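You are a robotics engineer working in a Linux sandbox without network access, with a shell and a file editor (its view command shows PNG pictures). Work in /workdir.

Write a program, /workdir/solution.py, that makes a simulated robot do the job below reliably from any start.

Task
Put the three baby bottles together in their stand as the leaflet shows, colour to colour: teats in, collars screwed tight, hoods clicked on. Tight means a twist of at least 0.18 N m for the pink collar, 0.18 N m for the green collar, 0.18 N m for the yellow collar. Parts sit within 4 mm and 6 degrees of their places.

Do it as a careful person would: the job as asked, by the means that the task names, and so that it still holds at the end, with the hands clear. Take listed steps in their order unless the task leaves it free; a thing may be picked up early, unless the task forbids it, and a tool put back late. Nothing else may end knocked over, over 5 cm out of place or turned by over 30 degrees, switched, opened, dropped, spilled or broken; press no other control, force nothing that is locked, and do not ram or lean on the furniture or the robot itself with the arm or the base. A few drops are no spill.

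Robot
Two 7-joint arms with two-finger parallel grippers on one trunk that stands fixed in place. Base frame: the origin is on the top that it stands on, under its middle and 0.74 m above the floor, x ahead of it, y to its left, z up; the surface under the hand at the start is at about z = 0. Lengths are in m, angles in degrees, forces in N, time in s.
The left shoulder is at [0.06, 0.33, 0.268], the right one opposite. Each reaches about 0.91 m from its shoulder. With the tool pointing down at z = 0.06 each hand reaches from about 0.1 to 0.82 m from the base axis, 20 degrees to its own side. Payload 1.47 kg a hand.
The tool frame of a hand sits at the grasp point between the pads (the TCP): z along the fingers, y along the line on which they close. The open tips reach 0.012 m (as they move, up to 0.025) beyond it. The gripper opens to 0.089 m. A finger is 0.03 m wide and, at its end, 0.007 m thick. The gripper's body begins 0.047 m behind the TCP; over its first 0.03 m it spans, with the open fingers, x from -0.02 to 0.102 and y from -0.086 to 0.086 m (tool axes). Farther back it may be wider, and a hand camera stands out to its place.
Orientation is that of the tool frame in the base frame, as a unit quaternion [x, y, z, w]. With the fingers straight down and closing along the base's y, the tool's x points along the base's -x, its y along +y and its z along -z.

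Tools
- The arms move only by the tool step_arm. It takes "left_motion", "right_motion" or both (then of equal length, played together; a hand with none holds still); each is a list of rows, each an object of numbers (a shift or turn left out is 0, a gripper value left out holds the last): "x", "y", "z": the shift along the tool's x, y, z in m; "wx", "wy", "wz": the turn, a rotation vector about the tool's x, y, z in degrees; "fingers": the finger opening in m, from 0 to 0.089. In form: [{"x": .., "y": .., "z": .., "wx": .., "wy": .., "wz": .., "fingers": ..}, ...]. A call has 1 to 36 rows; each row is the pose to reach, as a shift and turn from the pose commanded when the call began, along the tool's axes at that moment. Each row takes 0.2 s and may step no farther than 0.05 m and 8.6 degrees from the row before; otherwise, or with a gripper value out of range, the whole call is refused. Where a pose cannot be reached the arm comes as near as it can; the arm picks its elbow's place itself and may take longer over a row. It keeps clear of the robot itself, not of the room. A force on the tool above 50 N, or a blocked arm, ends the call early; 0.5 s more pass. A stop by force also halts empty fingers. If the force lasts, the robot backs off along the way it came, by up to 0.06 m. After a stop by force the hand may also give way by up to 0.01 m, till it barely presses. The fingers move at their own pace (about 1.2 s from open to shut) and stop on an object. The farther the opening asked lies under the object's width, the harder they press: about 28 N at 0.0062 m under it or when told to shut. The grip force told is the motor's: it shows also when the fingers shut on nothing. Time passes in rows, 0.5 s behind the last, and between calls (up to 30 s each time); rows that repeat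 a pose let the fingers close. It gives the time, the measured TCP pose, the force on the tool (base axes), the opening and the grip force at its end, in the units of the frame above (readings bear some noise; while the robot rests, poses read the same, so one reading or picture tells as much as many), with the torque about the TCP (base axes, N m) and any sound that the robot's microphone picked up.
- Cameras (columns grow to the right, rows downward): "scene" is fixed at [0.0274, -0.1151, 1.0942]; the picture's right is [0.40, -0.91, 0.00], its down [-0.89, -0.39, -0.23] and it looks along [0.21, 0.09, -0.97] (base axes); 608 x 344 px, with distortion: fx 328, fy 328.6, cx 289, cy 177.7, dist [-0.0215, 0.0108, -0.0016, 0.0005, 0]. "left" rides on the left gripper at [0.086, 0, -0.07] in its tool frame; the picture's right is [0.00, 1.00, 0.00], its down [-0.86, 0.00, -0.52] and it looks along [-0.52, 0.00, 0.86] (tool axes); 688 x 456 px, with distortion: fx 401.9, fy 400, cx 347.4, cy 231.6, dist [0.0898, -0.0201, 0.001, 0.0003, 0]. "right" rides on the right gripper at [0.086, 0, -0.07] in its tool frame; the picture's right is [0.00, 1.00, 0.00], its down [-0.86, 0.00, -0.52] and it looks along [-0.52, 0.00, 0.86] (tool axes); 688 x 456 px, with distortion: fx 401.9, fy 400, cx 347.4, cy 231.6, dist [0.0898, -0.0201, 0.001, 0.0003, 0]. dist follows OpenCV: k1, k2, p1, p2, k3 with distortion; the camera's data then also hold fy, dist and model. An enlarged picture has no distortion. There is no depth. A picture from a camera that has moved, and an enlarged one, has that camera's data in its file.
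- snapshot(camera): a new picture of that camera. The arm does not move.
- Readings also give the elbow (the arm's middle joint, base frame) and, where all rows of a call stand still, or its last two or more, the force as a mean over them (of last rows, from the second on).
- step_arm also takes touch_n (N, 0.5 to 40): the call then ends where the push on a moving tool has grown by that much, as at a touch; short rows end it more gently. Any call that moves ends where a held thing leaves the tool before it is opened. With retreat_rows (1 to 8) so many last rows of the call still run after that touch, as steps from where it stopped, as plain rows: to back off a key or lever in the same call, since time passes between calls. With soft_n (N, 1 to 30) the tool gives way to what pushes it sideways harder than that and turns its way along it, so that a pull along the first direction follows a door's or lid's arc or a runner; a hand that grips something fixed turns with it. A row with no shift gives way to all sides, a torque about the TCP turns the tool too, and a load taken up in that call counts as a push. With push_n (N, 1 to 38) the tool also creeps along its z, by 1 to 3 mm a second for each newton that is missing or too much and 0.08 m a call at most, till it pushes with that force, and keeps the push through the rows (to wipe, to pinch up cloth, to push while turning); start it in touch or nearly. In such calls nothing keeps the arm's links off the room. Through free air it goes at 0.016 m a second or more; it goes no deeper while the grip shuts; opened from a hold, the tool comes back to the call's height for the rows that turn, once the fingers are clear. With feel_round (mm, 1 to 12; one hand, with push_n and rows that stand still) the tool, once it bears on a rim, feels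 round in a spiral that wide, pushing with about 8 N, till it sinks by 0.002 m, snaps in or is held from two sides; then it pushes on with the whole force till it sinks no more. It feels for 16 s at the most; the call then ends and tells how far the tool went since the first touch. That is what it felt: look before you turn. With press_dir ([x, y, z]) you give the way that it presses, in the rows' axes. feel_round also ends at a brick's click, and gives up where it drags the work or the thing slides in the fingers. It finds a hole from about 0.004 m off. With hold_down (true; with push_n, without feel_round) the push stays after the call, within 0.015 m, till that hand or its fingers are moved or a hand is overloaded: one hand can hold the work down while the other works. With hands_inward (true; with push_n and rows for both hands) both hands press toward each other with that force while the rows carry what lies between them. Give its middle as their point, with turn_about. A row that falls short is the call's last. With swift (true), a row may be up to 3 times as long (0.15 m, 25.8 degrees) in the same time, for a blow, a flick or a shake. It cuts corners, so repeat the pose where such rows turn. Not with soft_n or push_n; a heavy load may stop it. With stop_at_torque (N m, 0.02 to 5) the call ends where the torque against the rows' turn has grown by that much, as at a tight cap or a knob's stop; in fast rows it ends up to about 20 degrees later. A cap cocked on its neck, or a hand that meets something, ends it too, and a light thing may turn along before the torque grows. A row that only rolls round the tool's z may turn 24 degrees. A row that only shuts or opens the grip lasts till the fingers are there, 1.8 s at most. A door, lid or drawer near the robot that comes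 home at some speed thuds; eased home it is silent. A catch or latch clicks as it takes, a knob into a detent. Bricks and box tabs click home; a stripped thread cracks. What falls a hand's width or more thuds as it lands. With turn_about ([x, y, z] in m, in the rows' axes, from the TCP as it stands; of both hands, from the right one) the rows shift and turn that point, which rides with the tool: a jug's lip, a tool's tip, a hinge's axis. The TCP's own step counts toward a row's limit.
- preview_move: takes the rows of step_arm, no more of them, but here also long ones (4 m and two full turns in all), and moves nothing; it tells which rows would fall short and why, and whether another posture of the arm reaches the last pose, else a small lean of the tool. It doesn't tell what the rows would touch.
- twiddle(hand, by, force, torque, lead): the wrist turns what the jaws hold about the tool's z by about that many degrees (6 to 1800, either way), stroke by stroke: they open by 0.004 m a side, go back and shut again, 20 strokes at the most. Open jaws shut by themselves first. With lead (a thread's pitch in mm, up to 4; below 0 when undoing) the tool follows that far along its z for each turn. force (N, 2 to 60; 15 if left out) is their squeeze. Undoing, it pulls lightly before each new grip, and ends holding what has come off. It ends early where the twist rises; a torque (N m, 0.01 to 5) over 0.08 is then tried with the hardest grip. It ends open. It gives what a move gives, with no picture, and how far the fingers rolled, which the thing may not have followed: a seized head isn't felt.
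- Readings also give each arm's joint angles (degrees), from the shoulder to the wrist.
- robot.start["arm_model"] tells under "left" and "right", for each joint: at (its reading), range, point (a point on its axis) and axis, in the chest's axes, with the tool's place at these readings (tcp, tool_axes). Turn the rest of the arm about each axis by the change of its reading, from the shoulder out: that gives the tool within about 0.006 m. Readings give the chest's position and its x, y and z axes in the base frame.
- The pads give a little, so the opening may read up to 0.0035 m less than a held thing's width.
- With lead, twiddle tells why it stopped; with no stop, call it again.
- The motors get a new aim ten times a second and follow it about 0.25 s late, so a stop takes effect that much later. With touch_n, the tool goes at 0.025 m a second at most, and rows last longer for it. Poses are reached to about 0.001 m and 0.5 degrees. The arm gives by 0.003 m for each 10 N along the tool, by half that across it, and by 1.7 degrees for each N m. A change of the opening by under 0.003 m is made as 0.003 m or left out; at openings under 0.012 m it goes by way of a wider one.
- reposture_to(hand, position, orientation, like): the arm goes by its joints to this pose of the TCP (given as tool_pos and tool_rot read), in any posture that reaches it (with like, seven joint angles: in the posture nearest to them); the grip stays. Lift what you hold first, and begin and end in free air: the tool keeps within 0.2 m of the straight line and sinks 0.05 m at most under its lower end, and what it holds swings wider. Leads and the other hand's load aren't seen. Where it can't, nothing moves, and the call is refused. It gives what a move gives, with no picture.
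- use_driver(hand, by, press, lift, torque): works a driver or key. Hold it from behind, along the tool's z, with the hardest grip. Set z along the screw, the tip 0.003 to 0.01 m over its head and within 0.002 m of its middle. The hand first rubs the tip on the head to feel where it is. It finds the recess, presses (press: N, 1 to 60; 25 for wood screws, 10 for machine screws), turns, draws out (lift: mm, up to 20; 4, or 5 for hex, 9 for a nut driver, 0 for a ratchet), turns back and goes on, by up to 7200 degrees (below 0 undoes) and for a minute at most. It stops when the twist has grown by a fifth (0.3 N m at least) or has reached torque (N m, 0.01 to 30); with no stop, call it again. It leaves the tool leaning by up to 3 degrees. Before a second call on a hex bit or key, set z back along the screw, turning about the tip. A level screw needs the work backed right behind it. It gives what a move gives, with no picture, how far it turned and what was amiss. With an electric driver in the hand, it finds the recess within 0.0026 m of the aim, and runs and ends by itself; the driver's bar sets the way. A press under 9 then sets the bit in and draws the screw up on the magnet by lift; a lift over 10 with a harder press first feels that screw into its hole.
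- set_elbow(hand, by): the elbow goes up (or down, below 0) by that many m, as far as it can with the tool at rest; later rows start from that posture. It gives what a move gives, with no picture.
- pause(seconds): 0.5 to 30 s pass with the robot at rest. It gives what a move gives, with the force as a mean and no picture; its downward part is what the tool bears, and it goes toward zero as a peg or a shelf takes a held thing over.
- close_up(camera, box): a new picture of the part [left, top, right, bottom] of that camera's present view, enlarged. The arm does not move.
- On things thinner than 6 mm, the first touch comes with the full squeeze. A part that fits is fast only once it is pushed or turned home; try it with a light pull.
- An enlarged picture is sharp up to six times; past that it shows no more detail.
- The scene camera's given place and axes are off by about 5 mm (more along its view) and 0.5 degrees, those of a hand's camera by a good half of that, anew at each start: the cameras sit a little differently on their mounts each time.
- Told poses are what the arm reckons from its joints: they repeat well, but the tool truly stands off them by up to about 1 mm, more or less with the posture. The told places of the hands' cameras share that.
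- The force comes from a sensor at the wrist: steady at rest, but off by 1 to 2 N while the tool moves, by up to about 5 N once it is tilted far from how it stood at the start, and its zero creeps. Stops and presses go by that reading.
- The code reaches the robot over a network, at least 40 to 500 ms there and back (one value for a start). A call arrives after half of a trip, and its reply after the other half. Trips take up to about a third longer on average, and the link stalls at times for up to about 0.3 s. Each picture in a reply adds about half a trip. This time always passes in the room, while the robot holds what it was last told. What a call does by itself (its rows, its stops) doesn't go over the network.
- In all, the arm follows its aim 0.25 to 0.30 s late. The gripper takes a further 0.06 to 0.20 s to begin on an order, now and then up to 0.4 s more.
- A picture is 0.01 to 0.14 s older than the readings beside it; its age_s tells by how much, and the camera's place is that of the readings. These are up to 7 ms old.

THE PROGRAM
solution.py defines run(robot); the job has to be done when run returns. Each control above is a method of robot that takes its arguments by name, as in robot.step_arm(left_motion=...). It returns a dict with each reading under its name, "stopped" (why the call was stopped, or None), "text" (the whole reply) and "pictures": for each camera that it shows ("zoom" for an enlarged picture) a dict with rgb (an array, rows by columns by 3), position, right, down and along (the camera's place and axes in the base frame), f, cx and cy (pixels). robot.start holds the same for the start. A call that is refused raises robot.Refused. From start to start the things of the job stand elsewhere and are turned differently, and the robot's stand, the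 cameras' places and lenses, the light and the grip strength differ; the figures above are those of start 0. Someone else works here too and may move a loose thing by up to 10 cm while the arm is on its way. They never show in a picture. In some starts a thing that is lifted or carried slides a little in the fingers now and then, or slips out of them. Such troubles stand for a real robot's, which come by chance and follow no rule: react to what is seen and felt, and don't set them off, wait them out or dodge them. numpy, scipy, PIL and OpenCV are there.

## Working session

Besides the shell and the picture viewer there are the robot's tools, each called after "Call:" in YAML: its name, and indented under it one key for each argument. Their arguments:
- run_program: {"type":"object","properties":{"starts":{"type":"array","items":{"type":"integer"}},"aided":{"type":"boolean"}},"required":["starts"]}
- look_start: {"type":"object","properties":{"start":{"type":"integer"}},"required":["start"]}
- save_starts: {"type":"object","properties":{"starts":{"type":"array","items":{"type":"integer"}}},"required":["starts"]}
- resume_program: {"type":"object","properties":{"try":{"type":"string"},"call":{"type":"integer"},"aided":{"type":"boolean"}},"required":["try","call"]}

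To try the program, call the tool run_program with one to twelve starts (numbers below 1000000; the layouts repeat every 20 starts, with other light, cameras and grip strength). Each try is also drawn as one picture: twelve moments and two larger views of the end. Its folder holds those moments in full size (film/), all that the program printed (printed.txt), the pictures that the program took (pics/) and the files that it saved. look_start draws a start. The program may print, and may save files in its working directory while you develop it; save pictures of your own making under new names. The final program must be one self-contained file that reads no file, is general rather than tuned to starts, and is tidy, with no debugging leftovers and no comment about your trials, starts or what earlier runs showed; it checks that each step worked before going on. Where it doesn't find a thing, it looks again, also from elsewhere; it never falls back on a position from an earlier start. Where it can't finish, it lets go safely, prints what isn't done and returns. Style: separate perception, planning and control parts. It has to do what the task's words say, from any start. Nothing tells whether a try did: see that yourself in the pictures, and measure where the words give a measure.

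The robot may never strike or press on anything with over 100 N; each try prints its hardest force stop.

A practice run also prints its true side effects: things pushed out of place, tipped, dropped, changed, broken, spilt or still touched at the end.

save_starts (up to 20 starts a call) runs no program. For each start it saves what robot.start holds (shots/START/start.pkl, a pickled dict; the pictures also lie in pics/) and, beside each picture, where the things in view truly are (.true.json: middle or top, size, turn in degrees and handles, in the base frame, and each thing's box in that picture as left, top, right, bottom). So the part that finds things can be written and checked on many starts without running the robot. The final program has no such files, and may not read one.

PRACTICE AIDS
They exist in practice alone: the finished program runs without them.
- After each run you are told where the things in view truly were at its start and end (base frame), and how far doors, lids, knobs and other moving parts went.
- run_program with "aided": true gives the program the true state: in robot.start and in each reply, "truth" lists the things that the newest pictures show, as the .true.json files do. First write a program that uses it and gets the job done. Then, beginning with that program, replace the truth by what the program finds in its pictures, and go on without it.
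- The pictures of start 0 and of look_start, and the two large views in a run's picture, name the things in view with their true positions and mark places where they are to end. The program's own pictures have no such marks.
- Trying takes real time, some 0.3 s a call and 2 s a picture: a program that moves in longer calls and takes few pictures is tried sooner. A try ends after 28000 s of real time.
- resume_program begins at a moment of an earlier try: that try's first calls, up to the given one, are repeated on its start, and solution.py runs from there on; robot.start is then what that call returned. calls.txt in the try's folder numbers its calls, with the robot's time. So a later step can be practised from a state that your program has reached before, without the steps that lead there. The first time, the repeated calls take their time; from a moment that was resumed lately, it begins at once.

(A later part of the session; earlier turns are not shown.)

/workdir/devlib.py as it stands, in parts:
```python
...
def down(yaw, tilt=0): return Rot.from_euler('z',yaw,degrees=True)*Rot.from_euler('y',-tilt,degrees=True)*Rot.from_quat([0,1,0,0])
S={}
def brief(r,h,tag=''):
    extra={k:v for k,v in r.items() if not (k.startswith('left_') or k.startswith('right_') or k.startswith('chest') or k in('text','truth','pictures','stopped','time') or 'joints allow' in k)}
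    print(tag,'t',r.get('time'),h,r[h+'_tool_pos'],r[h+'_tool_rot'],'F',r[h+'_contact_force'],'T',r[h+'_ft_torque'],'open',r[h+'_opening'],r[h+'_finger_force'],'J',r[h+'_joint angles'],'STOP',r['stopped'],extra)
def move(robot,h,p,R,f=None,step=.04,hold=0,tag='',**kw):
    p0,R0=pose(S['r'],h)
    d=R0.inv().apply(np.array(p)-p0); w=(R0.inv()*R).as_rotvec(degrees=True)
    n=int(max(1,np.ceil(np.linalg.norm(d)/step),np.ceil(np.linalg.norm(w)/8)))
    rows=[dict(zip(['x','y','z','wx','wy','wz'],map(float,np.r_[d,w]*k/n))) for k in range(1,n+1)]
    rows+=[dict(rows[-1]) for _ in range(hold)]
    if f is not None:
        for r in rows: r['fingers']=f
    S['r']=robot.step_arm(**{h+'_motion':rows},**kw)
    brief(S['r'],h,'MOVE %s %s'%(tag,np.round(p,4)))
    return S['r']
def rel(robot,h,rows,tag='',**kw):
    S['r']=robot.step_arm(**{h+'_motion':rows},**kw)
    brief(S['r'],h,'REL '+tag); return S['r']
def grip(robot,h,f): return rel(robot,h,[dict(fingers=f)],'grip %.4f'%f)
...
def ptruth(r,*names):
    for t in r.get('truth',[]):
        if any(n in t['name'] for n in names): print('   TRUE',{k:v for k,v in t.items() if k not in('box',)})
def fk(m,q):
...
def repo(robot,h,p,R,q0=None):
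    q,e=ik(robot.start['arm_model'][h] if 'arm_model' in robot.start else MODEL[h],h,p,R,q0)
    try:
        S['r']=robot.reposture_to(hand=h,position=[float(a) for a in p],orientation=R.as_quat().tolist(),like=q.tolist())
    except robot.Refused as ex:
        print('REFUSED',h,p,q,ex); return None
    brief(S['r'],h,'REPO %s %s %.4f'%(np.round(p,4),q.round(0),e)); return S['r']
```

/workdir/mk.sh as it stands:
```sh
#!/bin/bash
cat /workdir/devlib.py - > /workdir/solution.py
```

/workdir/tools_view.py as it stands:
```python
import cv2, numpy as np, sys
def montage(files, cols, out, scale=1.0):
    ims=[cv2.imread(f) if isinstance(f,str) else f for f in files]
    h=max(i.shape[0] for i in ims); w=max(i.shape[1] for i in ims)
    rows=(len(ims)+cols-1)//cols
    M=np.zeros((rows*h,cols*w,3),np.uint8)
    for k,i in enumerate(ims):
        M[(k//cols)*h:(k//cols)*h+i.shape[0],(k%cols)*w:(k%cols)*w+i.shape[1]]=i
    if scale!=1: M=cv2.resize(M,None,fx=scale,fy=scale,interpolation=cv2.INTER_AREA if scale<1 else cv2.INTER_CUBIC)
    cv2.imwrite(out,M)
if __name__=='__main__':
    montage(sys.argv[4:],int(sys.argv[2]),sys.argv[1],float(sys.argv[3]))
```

View /workdir/tmp/a.png

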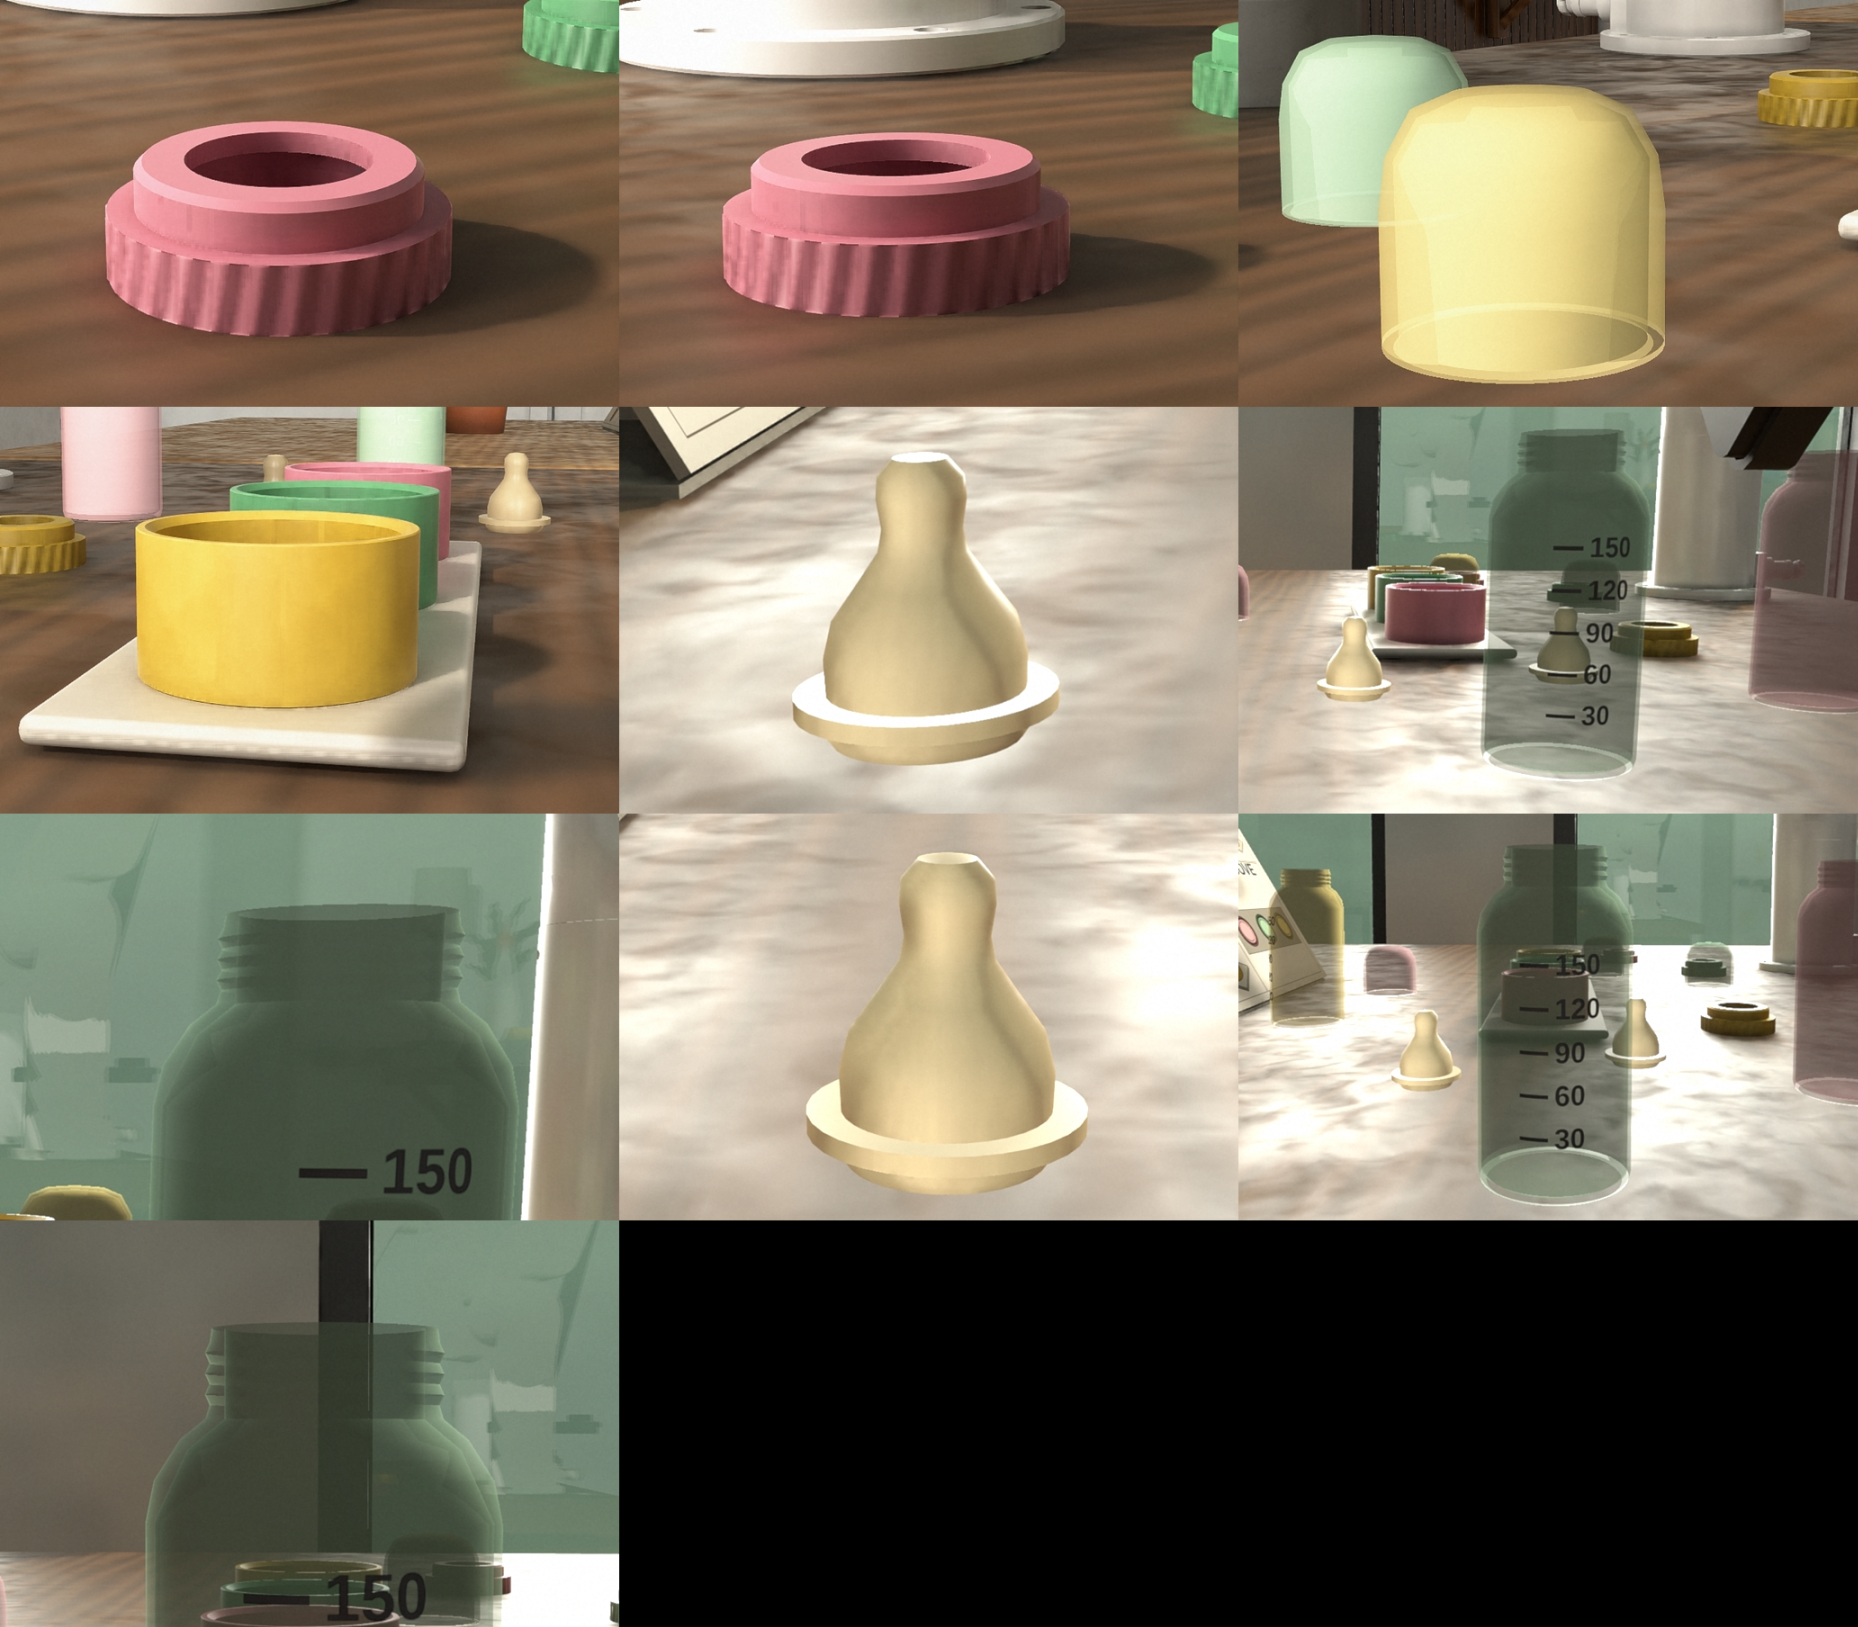

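```bash
cd /workdir; cat >> devlib.py <<'E'
def tip(w): return .012+np.sqrt(.055**2-(.0355-(.089-w)/2)**2)-.042
def TR(robot,*names):
    r=robot.snapshot(camera='scene'); ptruth(r,*names); return r
E
./mk.sh <<'E'
def run(robot):
    S['r']=robot.start
    h='left'
    repo(robot,'right',[.36,-.45,.3],down(-150))
    repo(robot,h,[.35,.2,.3],down(120))
    # finger tips
    move(robot,h,[.48,.28,.2],down(150))
    for w in (.089,.049,.026,.0):
        move(robot,h,[.48,.28,.035],down(150),f=w,hold=5)
        r=rel(robot,h,[dict(z=.002*k) for k in range(1,20)],touch_n=2)
        print('TIP',w,tip(w),r['left_tool_pos'][2])
        r=robot.pause(seconds=.5); brief(r,h,'pause'); S['r']=r
    move(robot,h,[.48,.28,.2],down(150),f=.089)
    move(robot,h,[.235,.206,.2],down(150))
    robot.snapshot(camera=h)
    move(robot,h,[.235,.206,.08],down(150))
    grip(robot,h,0)
    move(robot,h,[.235,.206,.16],down(150))
    robot.snapshot(camera=h)
    c=np.array([.382,-.042])+.09*np.array([np.cos(np.radians(89)),np.sin(np.radians(89))])
    move(robot,h,[*c,.16],down(170))
    robot.snapshot(camera=h)
    move(robot,h,[*c,.125],down(170))
    r=rel(robot,h,[dict(z=.004*k) for k in range(1,15)],touch_n=4)
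    print(r['text'])
    ptruth(r,'pink','stand')
    grip(robot,h,.075)
    move(robot,h,[*c,.2],down(170))
    ptruth(robot.snapshot(camera=h),'pink','stand')
    # teat
    t=[.442,.194]
    move(robot,h,[*t,.2],down(170),f=.05)
    move(robot,h,[*t,.033],down(170))
    robot.snapshot(camera=h)
    grip(robot,h,0.022)
    robot.snapshot(camera=h)
    move(robot,h,[*t,.18],down(170))
    ptruth(robot.snapshot(camera=h),'teat')
    move(robot,h,[*c,.18],down(170))
    move(robot,h,[*c,.16],down(170))
    robot.snapshot(camera=h)
    r=rel(robot,h,[dict(z=.002*k) for k in range(1,12)],touch_n=2)
    grip(robot,h,.05)
    move(robot,h,[*c,.22],down(170))
    ptruth(robot.snapshot(camera=h),'pink','teat')
    move(robot,h,[.4,.35,.28],down(170))
    h='right'
    t=[.285,-.427]
    move(robot,h,[*t,.2],down(170),f=.07)
    move(robot,h,[*t,.0245],down(170))
    robot.snapshot(camera=h)
    grip(robot,h,0)
    move(robot,h,[*t,.2],down(170))
    robot.snapshot(camera=h)
    move(robot,h,[*c,.2],down(-130))
    robot.snapshot(camera=h)
    move(robot,h,[*c,.16],down(-130))
    r=rel(robot,h,[dict(z=.002*k) for k in range(1,20)],touch_n=4)
    ptruth(robot.snapshot(camera=h),'pink','teat')
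E
```

```text
(no output)
```

Call:
run_program:
  starts: [0]
  aided: true

```text
start 0: the program ran to its end; ended at 92 s after 55 calls; force stops 0; side effects: feed collar pink is still touched; picture: runs/005_start0/film.png
truly, at the start (base frame, m): bottle stand middle [0.382, -0.042, 0.02], turned -91.0 degrees; pink baby bottle middle [0.235, 0.206, 0.056], turned -88.0 degrees; teat middle [0.531, 0.361, 0.019], turned 77.0 degrees; green baby bottle middle [0.379, 0.311, 0.056], turned -175.0 degrees; teat middle [0.442, 0.194, 0.019], turned -152.0 degrees; yellow baby bottle middle [0.556, 0.029, 0.056], turned 120.0 degrees; teat middle [0.332, 0.149, 0.019], turned 33.0 degrees; pink collar middle [0.285, -0.427, 0.009], turned -132.0 degrees; pink hood middle [0.53, -0.126, 0.023], turned 146.0 degrees; green collar middle [0.201, -0.281, 0.009], turned -172.0 degrees; green hood middle [0.216, -0.186, 0.023], turned -163.0 degrees; yellow collar middle [0.248, 0.047, 0.009], turned 124.0 degrees; yellow hood middle [0.318, -0.275, 0.023], turned 10.0 degrees; leaflet middle [0.711, -0.004, 0.133], turned -89.0 degrees
truly, at the end (base frame, m): bottle stand middle [0.382, -0.042, 0.02], turned -91.0 degrees; pink baby bottle middle [0.384, 0.049, 0.064], turned -69.0 degrees; teat middle [0.531, 0.361, 0.019], turned 77.0 degrees; green baby bottle middle [0.379, 0.311, 0.056], turned -175.0 degrees; teat middle [0.384, 0.049, 0.135], turned -151.0 degrees; yellow baby bottle middle [0.556, 0.029, 0.056], turned 120.0 degrees; teat middle [0.332, 0.149, 0.019], turned 33.0 degrees; pink collar middle [0.384, 0.049, 0.122], turned -71.0 degrees; pink hood middle [0.53, -0.126, 0.023], turned 146.0 degrees; green collar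 middle [0.201, -0.281, 0.009], turned -172.0 degrees; green hood middle [0.216, -0.186, 0.023], turned -163.0 degrees; yellow collar middle [0.248, 0.047, 0.009], turned 124.0 degrees; yellow hood middle [0.318, -0.275, 0.023], turned 10.0 degrees; leaflet middle [0.711, -0.004, 0.133], turned -89.0 degrees
7.1, 6.0, 159.4, 4.7, 67.6, -17.7] STOP None {}
MOVE  [ 0.285  -0.427   0.0245] t 77.8 right [0.2845, -0.4262, 0.0249] [0.996, -0.086, -0.002, 0.0] F [-0.1, 0.0, -0.1] T [0.0, 0.0, 0.0] open 0.0701 0.0 J [-29.3, -15.1, 8.0, 174.2, 5.6, 21.1, -17.0] STOP None {}
REL grip 0.0000 t 80.3 right [0.2848, -0.4265, 0.0248] [0.996, -0.086, -0.002, 0.0] F [0.0, 0.3, 0.4] T [-0.04, 0.02, 0.0] open 0.0496 27.1 J [-29.4, -14.9, 8.0, 174.0, 5.6, 21.1, -16.9] STOP None {}
MOVE  [ 0.285 -0.427  0.2  ] t 82.1 right [0.2854, -0.4275, 0.1994] [0.996, -0.086, -0.002, -0.001] F [0.9, 0.2, 0.2] T [-0.03, 0.13, -0.01] open 0.0496 27.3 J [-30.2, -46.4, 6.1, 159.1, 4.8, 67.5, -18.0] STOP None {}
MOVE  [0.3836 0.048  0.2   ] t 86.0 right [0.3842, 0.0481, 0.2001] [0.907, 0.421, 0.003, 0.004] F [0.3, 0.1, -0.2] T [-0.01, 0.05, -0.01] open 0.0496 26.9 J [-1.6, 11.3, 54.2, 113.3, -11.0, 60.4, 7.8] STOP None {}
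MOVE  [0.3836 0.048  0.16  ] t 87.6 right [0.3827, 0.0482, 0.1598] [0.906, 0.424, -0.001, -0.002] F [0.3, 0.2, -0.2] T [-0.02, 0.05, 0.0] open 0.0496 26.9 J [-1.9, 15.8, 54.6, 116.7, -15.5, 55.0, 10.5] STOP None {}
REL  t 91.1 right [0.3841, 0.0485, 0.1378] [0.906, 0.424, 0.0, -0.001] F [0.1, -0.5, 0.9] T [0.01, -0.01, 0.0] open 0.0496 27.3 J [-0.1, 18.3, 52.6, 117.9, -18.3, 52.2, 12.4] STOP stopped in row 14 (right hand): the force on the tool changed by as much as was asked; the commanded pose now lies on the row's line, as far along as the tool got {'stopped in row 14 (right hand)': "the force on the tool changed by as much as was asked; the commanded pose now lies on the row's line, as far along as the tool got"}
   TRUE {'name': 'pink baby bottle', 'centre': [0.384, 0.049, 0.064], 'size': [0.052, 0.052, 0.112], 'yaw': -69.0, 'tilt': 0, 'foot_top_z': [0.008, 0.12]}
   TRUE {'name': 'teat', 'centre': [0.531, 0.361, 0.019], 'size': [0.034, 0.034, 0.038], 'yaw': 77.0, 'tilt': 0, 'foot_top_z': [0.0, 0.038]}
   TRUE {'name': 'teat', 'centre': [0.384, 0.049, 0.135], 'size': [0.034, 0.034, 0.038], 'yaw': -151.0, 'tilt': 0, 'foot_top_z': [0.116, 0.154]}
   TRUE {'name': 'teat', 'centre': [0.332, 0.149, 0.019], 'size': [0.034, 0.034, 0.038], 'yaw': 33.0, 'tilt': 0, 'foot_top_z': [0.0, 0.038]}
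   TRUE {'name': 'pink collar', 'centre': [0.384, 0.049, 0.122], 'size': [0.049, 0.049, 0.017], 'yaw': -71.0, 'tilt': 0, 'foot_top_z': [0.113, 0.13]}
   TRUE {'name': 'pink hood', 'centre': [0.53, -0.126, 0.023], 'size': [0.048, 0.048, 0.045], 'yaw': 146.0, 'tilt': 0, 'foot_top_z': [0.0, 0.045]}
```

```bash
cd /workdir; d=$(ls -d runs/* | tail -1); cut -c1-420 $d/printed.txt | sed 's/J \[[^]]*\]//';  python3 tools_view.py tmp/a.png 4 .7 $(ls $d/pics/*.png | tail -n +4); cat $d/calls.txt | tail -3
```

```text
REPO [ 0.36 -0.45  0.3 ] [-22. -31.   0. 133.  -0.  77. -52.] 0.0000 t 3.0 right [0.3601, -0.45, 0.2998] [0.966, 0.259, 0.001, -0.001] F [0.2, -0.2, -0.2] T [0.03, 0.03, -0.01] open 0.0888 0.0  STOP None {}
REPO [0.35 0.2  0.3 ] [ 24. -32.  -0. 134.  -0.  78. -36.] 0.0000 t 6.3 left [0.3498, 0.2006, 0.3] [0.866, -0.5, -0.001, 0.0] F [0.3, -0.1, -0.1] T [0.03, 0.03, 0.0] open 0.0888 0.0  STOP None {}
MOVE  [0.48 0.28 0.2 ] t 8.8 left [0.4807, 0.279, 0.2001] [0.966, -0.26, 0.003, 0.001] F [-0.1, 0.0, 0.1] T [-0.01, -0.01, 0.0] open 0.0888 0.1  STOP None {}
MOVE  [0.48  0.28  0.035] t 12.4 left [0.479, 0.2804, 0.035] [0.966, -0.259, -0.001, 0.0] F [-0.2, 0.0, 0.2] T [0.01, -0.04, 0.01] open 0.0888 0.0  STOP None {}
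REL  t 15.8 left [0.4795, 0.2809, 0.0123] [0.966, -0.259, -0.001, 0.0] F [-0.1, -0.2, 0.3] T [0.03, -0.02, 0.02] open 0.0888 0.0  STOP stopped in row 13 (left hand): the force on the tool changed by as much as was asked; the commanded pose now lies on the row's line, as far along as the tool got {'stopped in row 13 (left hand)': "the force on the tool changed by as much as
TIP 0.089 0.012008927622589934 0.0123
pause t 17.1 left [0.4795, 0.2809, 0.0123] [0.966, -0.259, -0.001, 0.0] F [0.1, 0.1, 0.4] T [-0.02, 0.0, 0.01] open 0.0888 0.3  STOP None {}
MOVE  [0.48  0.28  0.035] t 19.0 left [0.4793, 0.2801, 0.035] [0.966, -0.259, -0.001, 0.0] F [-0.2, -0.1, -0.4] T [0.02, -0.03, 0.0] open 0.0488 0.1  STOP None {}
REL  t 21.4 left [0.48, 0.2797, 0.0229] [0.966, -0.259, -0.001, 0.0] F [-0.4, 0.0, 0.6] T [-0.01, -0.02, 0.01] open 0.0488 0.0  STOP stopped in row 8 (left hand): the force on the tool changed by as much as was asked; the commanded pose now lies on the row's line, as far along as the tool got {'stopped in row 8 (left hand)': "the force on the tool changed by as much as was
TIP 0.049 0.022770730523652978 0.0229
pause t 22.6 left [0.48, 0.2797, 0.0229] [0.966, -0.259, -0.001, 0.0] F [0.0, -0.3, 0.2] T [0.04, 0.01, 0.01] open 0.0488 0.1  STOP None {}
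MOVE  [0.48  0.28  0.035] t 24.6 left [0.4793, 0.2801, 0.0351] [0.966, -0.259, -0.001, 0.0] F [0.0, 0.0, -0.1] T [0.0, 0.0, 0.0] open 0.026 0.1  STOP None {}
REL  t 26.8 left [0.48, 0.2802, 0.0252] [0.966, -0.259, -0.001, 0.0] F [-0.2, 0.2, 0.5] T [-0.01, 0.0, 0.01] open 0.026 0.0  STOP stopped in row 7 (left hand): the force on the tool changed by as much as was asked; the commanded pose now lies on the row's line, as far along as the tool got {'stopped in row 7 (left hand)': "the force on the tool changed by as much as was as
TIP 0.026 0.02485435260760991 0.0252
pause t 28.0 left [0.48, 0.2802, 0.0252] [0.966, -0.259, -0.001, 0.0] F [-0.1, -0.1, 0.1] T [0.01, -0.01, 0.01] open 0.026 0.0  STOP None {}
MOVE  [0.48  0.28  0.035] t 30.0 left [0.4794, 0.2799, 0.0346] [0.966, -0.259, -0.001, 0.0] F [0.0, 0.2, -0.1] T [-0.02, 0.01, 0.0] open 0.0 22.8  STOP None {}
REL  t 32.2 left [0.4803, 0.28, 0.0244] [0.966, -0.259, -0.001, 0.0] F [0.0, 0.0, -0.1] T [0.0, 0.0, 0.0] open 0.0 23.0  STOP stopped in row 7 (left hand): the force on the tool changed by as much as was asked; the commanded pose now lies on the row's line, as far along as the tool got {'stopped in row 7 (left hand)': "the force on the tool changed by as much as was asked;
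TIP 0.0 0.024258639865002145 0.0244
pause t 33.5 left [0.4803, 0.28, 0.0244] [0.966, -0.259, -0.001, 0.0] F [0.1, 0.1, 0.1] T [-0.03, 0.02, 0.0] open 0.0 22.8  STOP None {}
MOVE  [0.48 0.28 0.2 ] t 35.3 left [0.478, 0.2802, 0.2002] [0.966, -0.257, 0.005, -0.001] F [-0.2, 0.2, -0.2] T [-0.04, -0.02, 0.01] open 0.0888 0.1  STOP None {}
MOVE  [0.235 0.206 0.2  ] t 37.5 left [0.2352, 0.206, 0.2002] [0.966, -0.257, -0.002, -0.001] F [-0.1, 0.1, 0.3] T [-0.02, -0.03, 0.01] open 0.0888 0.0  STOP None {}
MOVE  [0.235 0.206 0.08 ] t 39.5 left [0.2352, 0.2056, 0.0814] [0.965, -0.261, -0.003, -0.001] F [0.1, 0.0, -0.2] T [0.01, 0.01, -0.01] open 0.0888 0.1  STOP None {}
REL grip 0.0000 t 41.8 left [0.235, 0.2055, 0.0816] [0.965, -0.261, -0.002, 0.0] F [0.1, 0.2, 0.6] T [0.01, 0.04, 0.01] open 0.0499 24.8  STOP None {}
MOVE  [0.235 0.206 0.16 ] t 42.9 left [0.2344, 0.2066, 0.1584] [0.966, -0.257, 0.0, 0.002] F [-0.2, -0.1, -0.7] T [0.01, -0.03, 0.0] open 0.0499 25.1  STOP None {}
MOVE  [0.3836 0.048  0.16  ] t 46.1 left [0.3841, 0.0475, 0.1609] [0.996, -0.088, -0.001, -0.002] F [-0.3, 0.1, -0.6] T [-0.02, -0.05, 0.01] open 0.0499 24.8  STOP None {}
MOVE  [0.3836 0.048  0.125 ] t 48.3 left [0.3839, 0.0477, 0.1251] [0.996, -0.088, 0.001, 0.002] F [-0.1, 0.1, -0.6] T [-0.02, -0.02, 0.0] open 0.0499 24.4  STOP None {}
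REL  t 49.9 left [0.3835, 0.0472, 0.1156] [0.996, -0.088, 0.002, 0.002] F [0.0, -0.3, -0.6] T [0.03, 0.0, 0.01] open 0.0499 25.0  STOP stopped in row 4 (left hand): the force on the tool changed by as much as was asked; the commanded pose now lies on the row's line, as far along as the tool got {'stopped in row 4 (left hand)': "the force on the tool changed by as much as wa
time: 49.9
left_tool_pos: [0.3835, 0.0472, 0.1156]
left_tool_rot: [0.996, -0.088, 0.002, 0.002]
left_contact_force: [0.0, -0.3, -0.6]
left_ft_torque: [0.03, 0.0, 0.01]
left_opening: 0.0499
left_finger_force: 25.0
left_joint angles: [15.3, 2.0, 25.8, 135.0, -1.1, 42.9, 31.8]
left_elbow: [0.11, 0.2929, 0.5588]
right_tool_pos: [0.3604, -0.4501, 0.3]
right_tool_rot: [0.966, 0.26, 0.001, -0.001]
right_contact_force: [0.5, 0.3, -0.1]
right_ft_torque: [-0.05, 0.09, 0.0]
right_opening: 0.0888
right_finger_force: 0.1
right_joint angles: [-21.7, -30.5, -0.2, 133.3, 0.0, 77.2, -52.0]
right_elbow: [-0.036, -0.2921, 0.5472]
left joints allow a turn about the tool's z of: [200.0, -140.0]
chest position: [0.0001, 0.0, 0.268]
chest axes: [[1.0, 0.0, 0.0], [0.0, 1.0, 0.0], [0.0, 0.0, 1.0]]
stopped in row 4 (left hand): the force on the tool changed by as much as was asked; the commanded pose now lies on the row's line, as far along as the tool got
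   TRUE {'name': 'bottle stand', 'centre': [0.382, -0.042, 0.02], 'size': [0.27, 0.084, 0.04], 'yaw': -91.0, 'tilt': 0, 'foot_top_z': [0.0, 0.04]}
   TRUE {'name': 'pink baby bottle', 'centre': [0.384, 0.047, 0.09], 'size': [0.052, 0.052, 0.112], 'yaw': -68.0, 'tilt': 0, 'foot_top_z': [0.034, 0.146]}
   TRUE {'name': 'pink collar', 'centre': [0.285, -0.427, 0.009], 'size': [0.049, 0.049, 0.017], 'yaw': -132.0, 'tilt': 0, 'foot_top_z': [0.0, 0.017]}
   TRUE {'name': 'pink hood', 'centre': [0.53, -0.126, 0.023], 'size': [0.048, 0.048, 0.045], 'yaw': 146.0, 'tilt': 0, 'foot_top_z': [0.0, 0.045]}
REL grip 0.0750 t 51.5 left [0.3835, 0.0472, 0.1155] [0.996, -0.088, 0.002, 0.002] F [0.1, 0.0, -0.3] T [-0.01, 0.01, 0.0] open 0.0748 0.0  STOP None {}
MOVE  [0.3836 0.048  0.2   ] t 52.9 left [0.3842, 0.0485, 0.2003] [0.996, -0.088, 0.002, -0.001] F [-0.1, -0.3, -0.6] T [0.06, -0.03, 0.0] open 0.0748 0.1  STOP None {}
   TRUE {'name': 'bottle stand', 'centre': [0.382, -0.042, 0.02], 'size': [0.27, 0.084, 0.04], 'yaw': -91.0, 'tilt': 0, 'foot_top_z': [0.0, 0.04]}
   TRUE {'name': 'pink baby bottle', 'centre': [0.384, 0.047, 0.064], 'size': [0.052, 0.052, 0.112], 'yaw': -69.0, 'tilt': 0, 'foot_top_z': [0.008, 0.12]}
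   TRUE {'name': 'pink collar', 'centre': [0.285, -0.427, 0.009], 'size': [0.049, 0.049, 0.017], 'yaw': -132.0, 'tilt': 0, 'foot_top_z': [0.0, 0.017]}
   TRUE {'name': 'pink hood', 'centre': [0.53, -0.126, 0.023], 'size': [0.048, 0.048, 0.045], 'yaw': 146.0, 'tilt': 0, 'foot_top_z': [0.0, 0.045]}
MOVE  [0.442 0.194 0.2  ] t 54.9 left [0.441, 0.1944, 0.1995] [0.996, -0.087, -0.003, 0.002] F [0.0, -0.2, -0.3] T [0.04, -0.01, 0.01] open 0.0499 0.0  STOP None {}
MOVE  [0.442 0.194 0.033] t 56.6 left [0.4425, 0.1935, 0.0326] [0.996, -0.087, -0.001, -0.002] F [-0.3, -0.1, 0.2] T [0.0, -0.05, 0.0] open 0.0499 0.0  STOP None {}
REL grip 0.0220 t 59.1 left [0.4423, 0.1936, 0.0326] [0.996, -0.086, 0.0, -0.001] F [-0.2, 0.0, 0.2] T [0.0, -0.04, 0.01] open 0.0228 4.1  STOP None {}
MOVE  [0.442 0.194 0.18 ] t 61.1 left [0.4414, 0.1946, 0.1796] [0.996, -0.086, 0.001, -0.001] F [-0.2, 0.1, -0.9] T [-0.01, -0.02, 0.0] open 0.0228 3.8  STOP None {}
   TRUE {'name': 'teat', 'centre': [0.531, 0.361, 0.019], 'size': [0.034, 0.034, 0.038], 'yaw': 77.0, 'tilt': 0, 'foot_top_z': [0.0, 0.038]}
   TRUE {'name': 'teat', 'centre': [0.442, 0.194, 0.167], 'size': [0.034, 0.034, 0.038], 'yaw': -153.0, 'tilt': 1, 'foot_top_z': [0.148, 0.186]}
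   TRUE {'name': 'teat', 'centre': [0.332, 0.149, 0.019], 'size': [0.034, 0.034, 0.038], 'yaw': 33.0, 'tilt': 0, 'foot_top_z': [0.0, 0.038]}
MOVE  [0.3836 0.048  0.18  ] t 63.9 left [0.3839, 0.0479, 0.1808] [0.996, -0.086, 0.0, -0.001] F [-0.1, 0.2, 0.0] T [-0.03, -0.03, -0.01] open 0.0228 3.4  STOP None {}
MOVE  [0.3836 0.048  0.16  ] t 65.7 left [0.3841, 0.0476, 0.1607] [0.996, -0.091, 0.001, 0.002] F [0.0, -0.1, -0.1] T [0.01, 0.0, 0.01] open 0.0228 3.8  STOP None {}
REL  t 68.3 left [0.3836, 0.0479, 0.1482] [0.996, -0.091, 0.001, 0.002] F [0.0, 0.1, -0.1] T [-0.03, 0.0, 0.0] open 0.0228 3.6  STOP stopped in row 8 (left hand): the force on the tool changed by as much as was asked; the commanded pose now lies on the row's line, as far along as the tool got {'stopped in row 8 (left hand)': "the force on the tool changed by as much as was 
REL grip 0.0500 t 69.7 left [0.3837, 0.0479, 0.1482] [0.996, -0.091, 0.001, 0.002] F [-0.1, 0.1, -0.1] T [-0.02, -0.01, 0.0] open 0.0496 0.1  STOP None {}
MOVE  [0.3836 0.048  0.22  ] t 71.0 left [0.3836, 0.0484, 0.2208] [0.996, -0.086, 0.001, 0.0] F [0.1, 0.6, 0.1] T [-0.05, 0.02, 0.01] open 0.0496 0.0  STOP None {}
   TRUE {'name': 'pink baby bottle', 'centre': [0.384, 0.047, 0.064], 'size': [0.052, 0.052, 0.112], 'yaw': -69.0, 'tilt': 0, 'foot_top_z': [0.008, 0.12]}
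   TRUE {'name': 'teat', 'centre': [0.531, 0.361, 0.019], 'size': [0.034, 0.034, 0.038], 'yaw': 77.0, 'tilt': 0, 'foot_top_z': [0.0, 0.038]}
   TRUE {'name': 'teat', 'centre': [0.383, 0.048, 0.135], 'size': [0.034, 0.034, 0.038], 'yaw': -153.0, 'tilt': 0, 'foot_top_z': [0.116, 0.154]}
   TRUE {'name': 'teat', 'centre': [0.332, 0.149, 0.019], 'size': [0.034, 0.034, 0.038], 'yaw': 33.0, 'tilt': 0, 'foot_top_z': [0.0, 0.038]}
   TRUE {'name': 'pink collar', 'centre': [0.285, -0.427, 0.009], 'size': [0.049, 0.049, 0.017], 'yaw': -132.0, 'tilt': 0, 'foot_top_z': [0.0, 0.017]}
   TRUE {'name': 'pink hood', 'centre': [0.53, -0.126, 0.023], 'size': [0.048, 0.048, 0.045], 'yaw': 146.0, 'tilt': 0, 'foot_top_z': [0.0, 0.045]}
MOVE  [0.4  0.35 0.28] t 73.9 left [0.3993, 0.3495, 0.28] [0.996, -0.086, 0.0, -0.001] F [0.0, -0.1, -0.3] T [0.01, -0.02, 0.0] open 0.0496 0.0  STOP None {}
MOVE  [ 0.285 -0.427  0.2  ] t 75.9 right [0.2843, -0.4272, 0.2002] [0.996, -0.088, 0.001, 0.001] F [0.6, -0.2, 0.3] T [0.03, 0.09, 0.0] open 0.0701 0.2  STOP None {}
MOVE  [ 0.285  -0.427   0.0245] t 77.8 right [0.2845, -0.4262, 0.0249] [0.996, -0.086, -0.002, 0.0] F [-0.1, 0.0, -0.1] T [0.0, 0.0, 0.0] open 0.0701 0.0  STOP None {}
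REL grip 0.0000 t 80.3 right [0.2848, -0.4265, 0.0248] [0.996, -0.086, -0.002, 0.0] F [0.0, 0.3, 0.4] T [-0.04, 0.02, 0.0] open 0.0496 27.1  STOP None {}
MOVE  [ 0.285 -0.427  0.2  ] t 82.1 right [0.2854, -0.4275, 0.1994] [0.996, -0.086, -0.002, -0.001] F [0.9, 0.2, 0.2] T [-0.03, 0.13, -0.01] open 0.0496 27.3  STOP None {}
MOVE  [0.3836 0.048  0.2   ] t 86.0 right [0.3842, 0.0481, 0.2001] [0.907, 0.421, 0.003, 0.004] F [0.3, 0.1, -0.2] T [-0.01, 0.05, -0.01] open 0.0496 26.9  STOP None {}
MOVE  [0.3836 0.048  0.16  ] t 87.6 right [0.3827, 0.0482, 0.1598] [0.906, 0.424, -0.001, -0.002] F [0.3, 0.2, -0.2] T [-0.02, 0.05, 0.0] open 0.0496 26.9  STOP None {}
REL  t 91.1 right [0.3841, 0.0485, 0.1378] [0.906, 0.424, 0.0, -0.001] F [0.1, -0.5, 0.9] T [0.01, -0.01, 0.0] open 0.0496 27.3  STOP stopped in row 14 (right hand): the force on the tool changed by as much as was asked; the commanded pose now lies on the row's line, as far along as the tool got {'stopped in row 14 (right hand)': "the force on the tool changed by as much 
   TRUE {'name': 'pink baby bottle', 'centre': [0.384, 0.049, 0.064], 'size': [0.052, 0.052, 0.112], 'yaw': -69.0, 'tilt': 0, 'foot_top_z': [0.008, 0.12]}
   TRUE {'name': 'teat', 'centre': [0.531, 0.361, 0.019], 'size': [0.034, 0.034, 0.038], 'yaw': 77.0, 'tilt': 0, 'foot_top_z': [0.0, 0.038]}
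   TRUE {'name': 'teat', 'centre': [0.384, 0.049, 0.135], 'size': [0.034, 0.034, 0.038], 'yaw': -151.0, 'tilt': 0, 'foot_top_z': [0.116, 0.154]}
   TRUE {'name': 'teat', 'centre': [0.332, 0.149, 0.019], 'size': [0.034, 0.034, 0.038], 'yaw': 33.0, 'tilt': 0, 'foot_top_z': [0.0, 0.038]}
   TRUE {'name': 'pink collar', 'centre': [0.384, 0.049, 0.122], 'size': [0.049, 0.049, 0.017], 'yaw': -71.0, 'tilt': 0, 'foot_top_z': [0.113, 0.13]}
   TRUE {'name': 'pink hood', 'centre': [0.53, -0.126, 0.023], 'size': [0.048, 0.048, 0.045], 'yaw': 146.0, 'tilt': 0, 'foot_top_z': [0.0, 0.045]}
53 87.6 s step_arm
54 91.1 s step_arm
55 91.4 s snapshot
```

View /workdir/tmp/a.png

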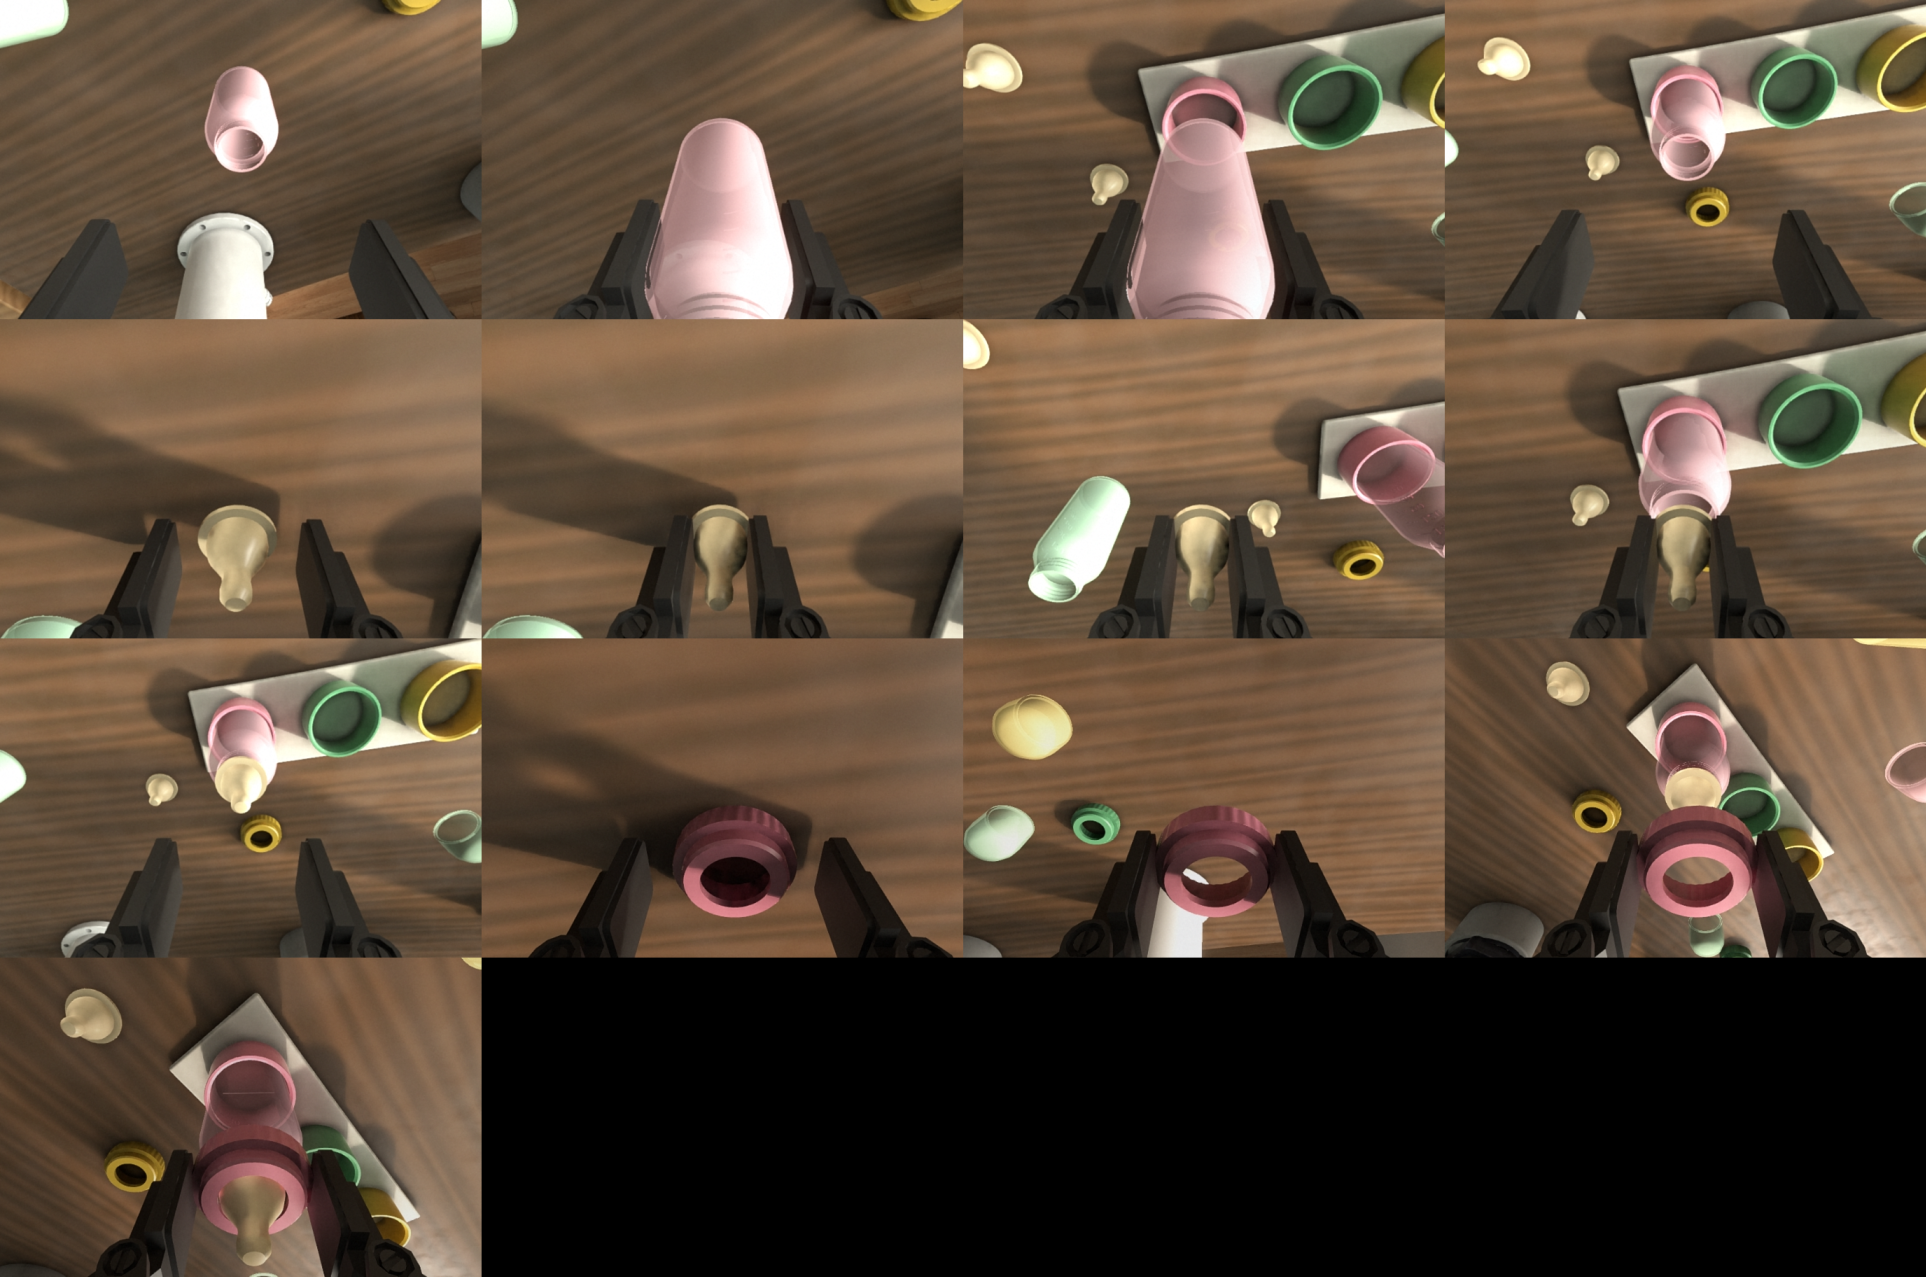

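```bash
cd /workdir; python3 - <<'E'
import re,pickle
s=open('devlib.py').read()
a=s.index('def brief'); b=s.index('def move')
s=s[:a]+'''def brief(r,h,tag=''):
    extra={k:v for k,v in r.items() if not (k.startswith('left_') or k.startswith('right_') or k.startswith('chest') or k.startswith('stopped') or k in('text','truth','pictures','time') or 'joints allow' in k)}
    R=Rot.from_quat(r[h+'_tool_rot']).as_matrix()
    print(tag,'t',r.get('time'),h[0],r[h+'_tool_pos'],'yaw %.1f'%np.degrees(np.arctan2(-R[1,0],-R[0,0])),'F',r[h+'_contact_force'],'T',r[h+'_ft_torque'],'o',r[h+'_opening'],r[h+'_finger_force'],('STOP '+r['stopped'][:150]) if r['stopped'] else '',extra or '')
'''+s[b:]
s=s.replace("print('   TRUE',{k:v for k,v in t.items() if k not in('box',)})","print('   TRUE',t['name'],t['centre'],t['yaw'],t['tilt'],t['foot_top_z'],{k:v for k,v in t.items() if k not in('box','name','centre','yaw','tilt','foot_top_z','size')} or '')")
s=s.replace("if any(n in t['name'] for n in names):","if any(n in t['name'] for n in names) and (t['foot_top_z'][0]>.002 or 'stand' in t['name'] or t['tilt']>2):")
s+="MODEL="+repr(pickle.load(open('shots/0/start.pkl','rb'))['arm_model'])+"\n"
open('devlib.py','w').write(s)
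E
./mk.sh <<'E'
def run(robot):
    h='right'
    S['r']=robot.pause(seconds=.5)
    r=robot.twiddle(hand=h,by=720,lead=3,torque=.25,force=20); print(r['text'][r['text'].index('chest axes'):]); S['r']=r; brief(r,h)
    ptruth(robot.snapshot(camera=h),'pink','teat','stand')
    r=robot.twiddle(hand=h,by=360,lead=3,torque=.25,force=20); print(r['text'][r['text'].index('chest axes'):]); S['r']=r; brief(r,h)
    ptruth(robot.snapshot(camera=h),'pink','teat','stand')
E
```

```text
(no output)
```

Call:
resume_program:
  try: "005_start0"
  call: 54
  aided: true

```text
start 0: the program ran to its end; ended at 176 s after 5 calls; force stops 0; side effects: none; picture: runs/006_start0/film.png
truly, at the start (base frame, m): bottle stand middle [0.382, -0.042, 0.02], turned -91.0 degrees; pink baby bottle middle [0.235, 0.206, 0.056], turned -88.0 degrees; teat middle [0.531, 0.361, 0.019], turned 77.0 degrees; green baby bottle middle [0.379, 0.311, 0.056], turned -175.0 degrees; teat middle [0.442, 0.194, 0.019], turned -152.0 degrees; yellow baby bottle middle [0.556, 0.029, 0.056], turned 120.0 degrees; teat middle [0.332, 0.149, 0.019], turned 33.0 degrees; pink collar middle [0.285, -0.427, 0.009], turned -132.0 degrees; pink hood middle [0.53, -0.126, 0.023], turned 146.0 degrees; green collar middle [0.201, -0.281, 0.009], turned -172.0 degrees; green hood middle [0.216, -0.186, 0.023], turned -163.0 degrees; yellow collar middle [0.248, 0.047, 0.009], turned 124.0 degrees; yellow hood middle [0.318, -0.275, 0.023], turned 10.0 degrees; leaflet middle [0.711, -0.004, 0.133], turned -89.0 degrees
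truly, at the end (base frame, m): bottle stand middle [0.382, -0.042, 0.02], turned -91.0 degrees; pink baby bottle middle [0.383, 0.048, 0.064], turned -52.0 degrees; teat middle [0.531, 0.361, 0.019], turned 77.0 degrees; green baby bottle middle [0.379, 0.311, 0.056], turned -175.0 degrees; teat middle [0.383, 0.048, 0.135], turned -134.0 degrees; yellow baby bottle middle [0.556, 0.029, 0.056], turned 120.0 degrees; teat middle [0.332, 0.149, 0.019], turned 33.0 degrees; pink collar middle [0.383, 0.048, 0.122], turned -71.0 degrees; pink hood middle [0.53, -0.126, 0.023], turned 146.0 degrees; green collar middle [0.201, -0.281, 0.009], turned -172.0 degrees; green hood middle [0.216, -0.186, 0.023], turned -163.0 degrees; yellow collar middle [0.248, 0.047, 0.009], turned 124.0 degrees; yellow hood middle [0.318, -0.275, 0.023], turned 10.0 degrees; leaflet middle [0.711, -0.004, 0.133], turned -89.0 degrees
chest axes: [[1.0, 0.0, 0.0], [0.0, 1.0, 0.0], [0.0, 0.0, 1.0]]
fingers rolled: 720.0
strokes: 6
 t 145.7 r [0.3824, 0.0472, 0.1364] yaw -130.2 F [0.1, 0.1, 0.1] T [-0.02, 0.01, 0.0] o 0.0736 0.1  {'fingers rolled': 720.0, 'strokes': 6}
   TRUE bottle stand [0.382, -0.042, 0.02] -91.0 0 [0.0, 0.04] 
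   TRUE pink baby bottle [0.383, 0.049, 0.064] -53.0 0 [0.008, 0.12] 
   TRUE teat [0.383, 0.049, 0.135] -136.0 0 [0.116, 0.154] 
   TRUE pink collar [0.383, 0.049, 0.122] -72.0 0 [0.113, 0.13] 
chest axes: [[1.0, 0.0, 0.0], [0.0, 1.0, 0.0], [0.0, 0.0, 1.0]]
fingers rolled: 360.0
strokes: 4
 t 176.0 r [0.3835, 0.0459, 0.1363] yaw -130.1 F [0.3, 0.4, 0.3] T [-0.07, 0.05, 0.0] o 0.0736 0.0  {'fingers rolled': 360.0, 'strokes': 4}
   TRUE bottle stand [0.382, -0.042, 0.02] -91.0 0 [0.0, 0.04] 
   TRUE pink baby bottle [0.383, 0.048, 0.064] -52.0 0 [0.008, 0.12] 
   TRUE teat [0.383, 0.048, 0.135] -134.0 0 [0.116, 0.154] 
   TRUE pink collar [0.383, 0.048, 0.122] -71.0 0 [0.113, 0.13]
```

```bash
cd /workdir; ./mk.sh <<'E'
def run(robot):
    h='right'
    S['r']=robot.pause(seconds=.5)
    def show(): ptruth(robot.snapshot(camera=h),'pink')
    rel(robot,h,[dict(wz=10*k) for k in range(1,5)],'nopush'); show()
    for push in (3,6,10,15):
        rel(robot,h,[dict(wz=10*k) for k in range(1,3)],'push%d'%push,push_n=push); show()
    for push in (8,15,20,25,25,25):
        grip(robot,h,.06)
        rel(robot,h,[dict(wz=-20*k) for k in range(1,10)],'back')
        grip(robot,h,0)
        r=rel(robot,h,[dict(wz=10*k) for k in range(1,19)],'push%d'%push,push_n=push,stop_at_torque=.25); show()
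E
```

```text
(no output)
```

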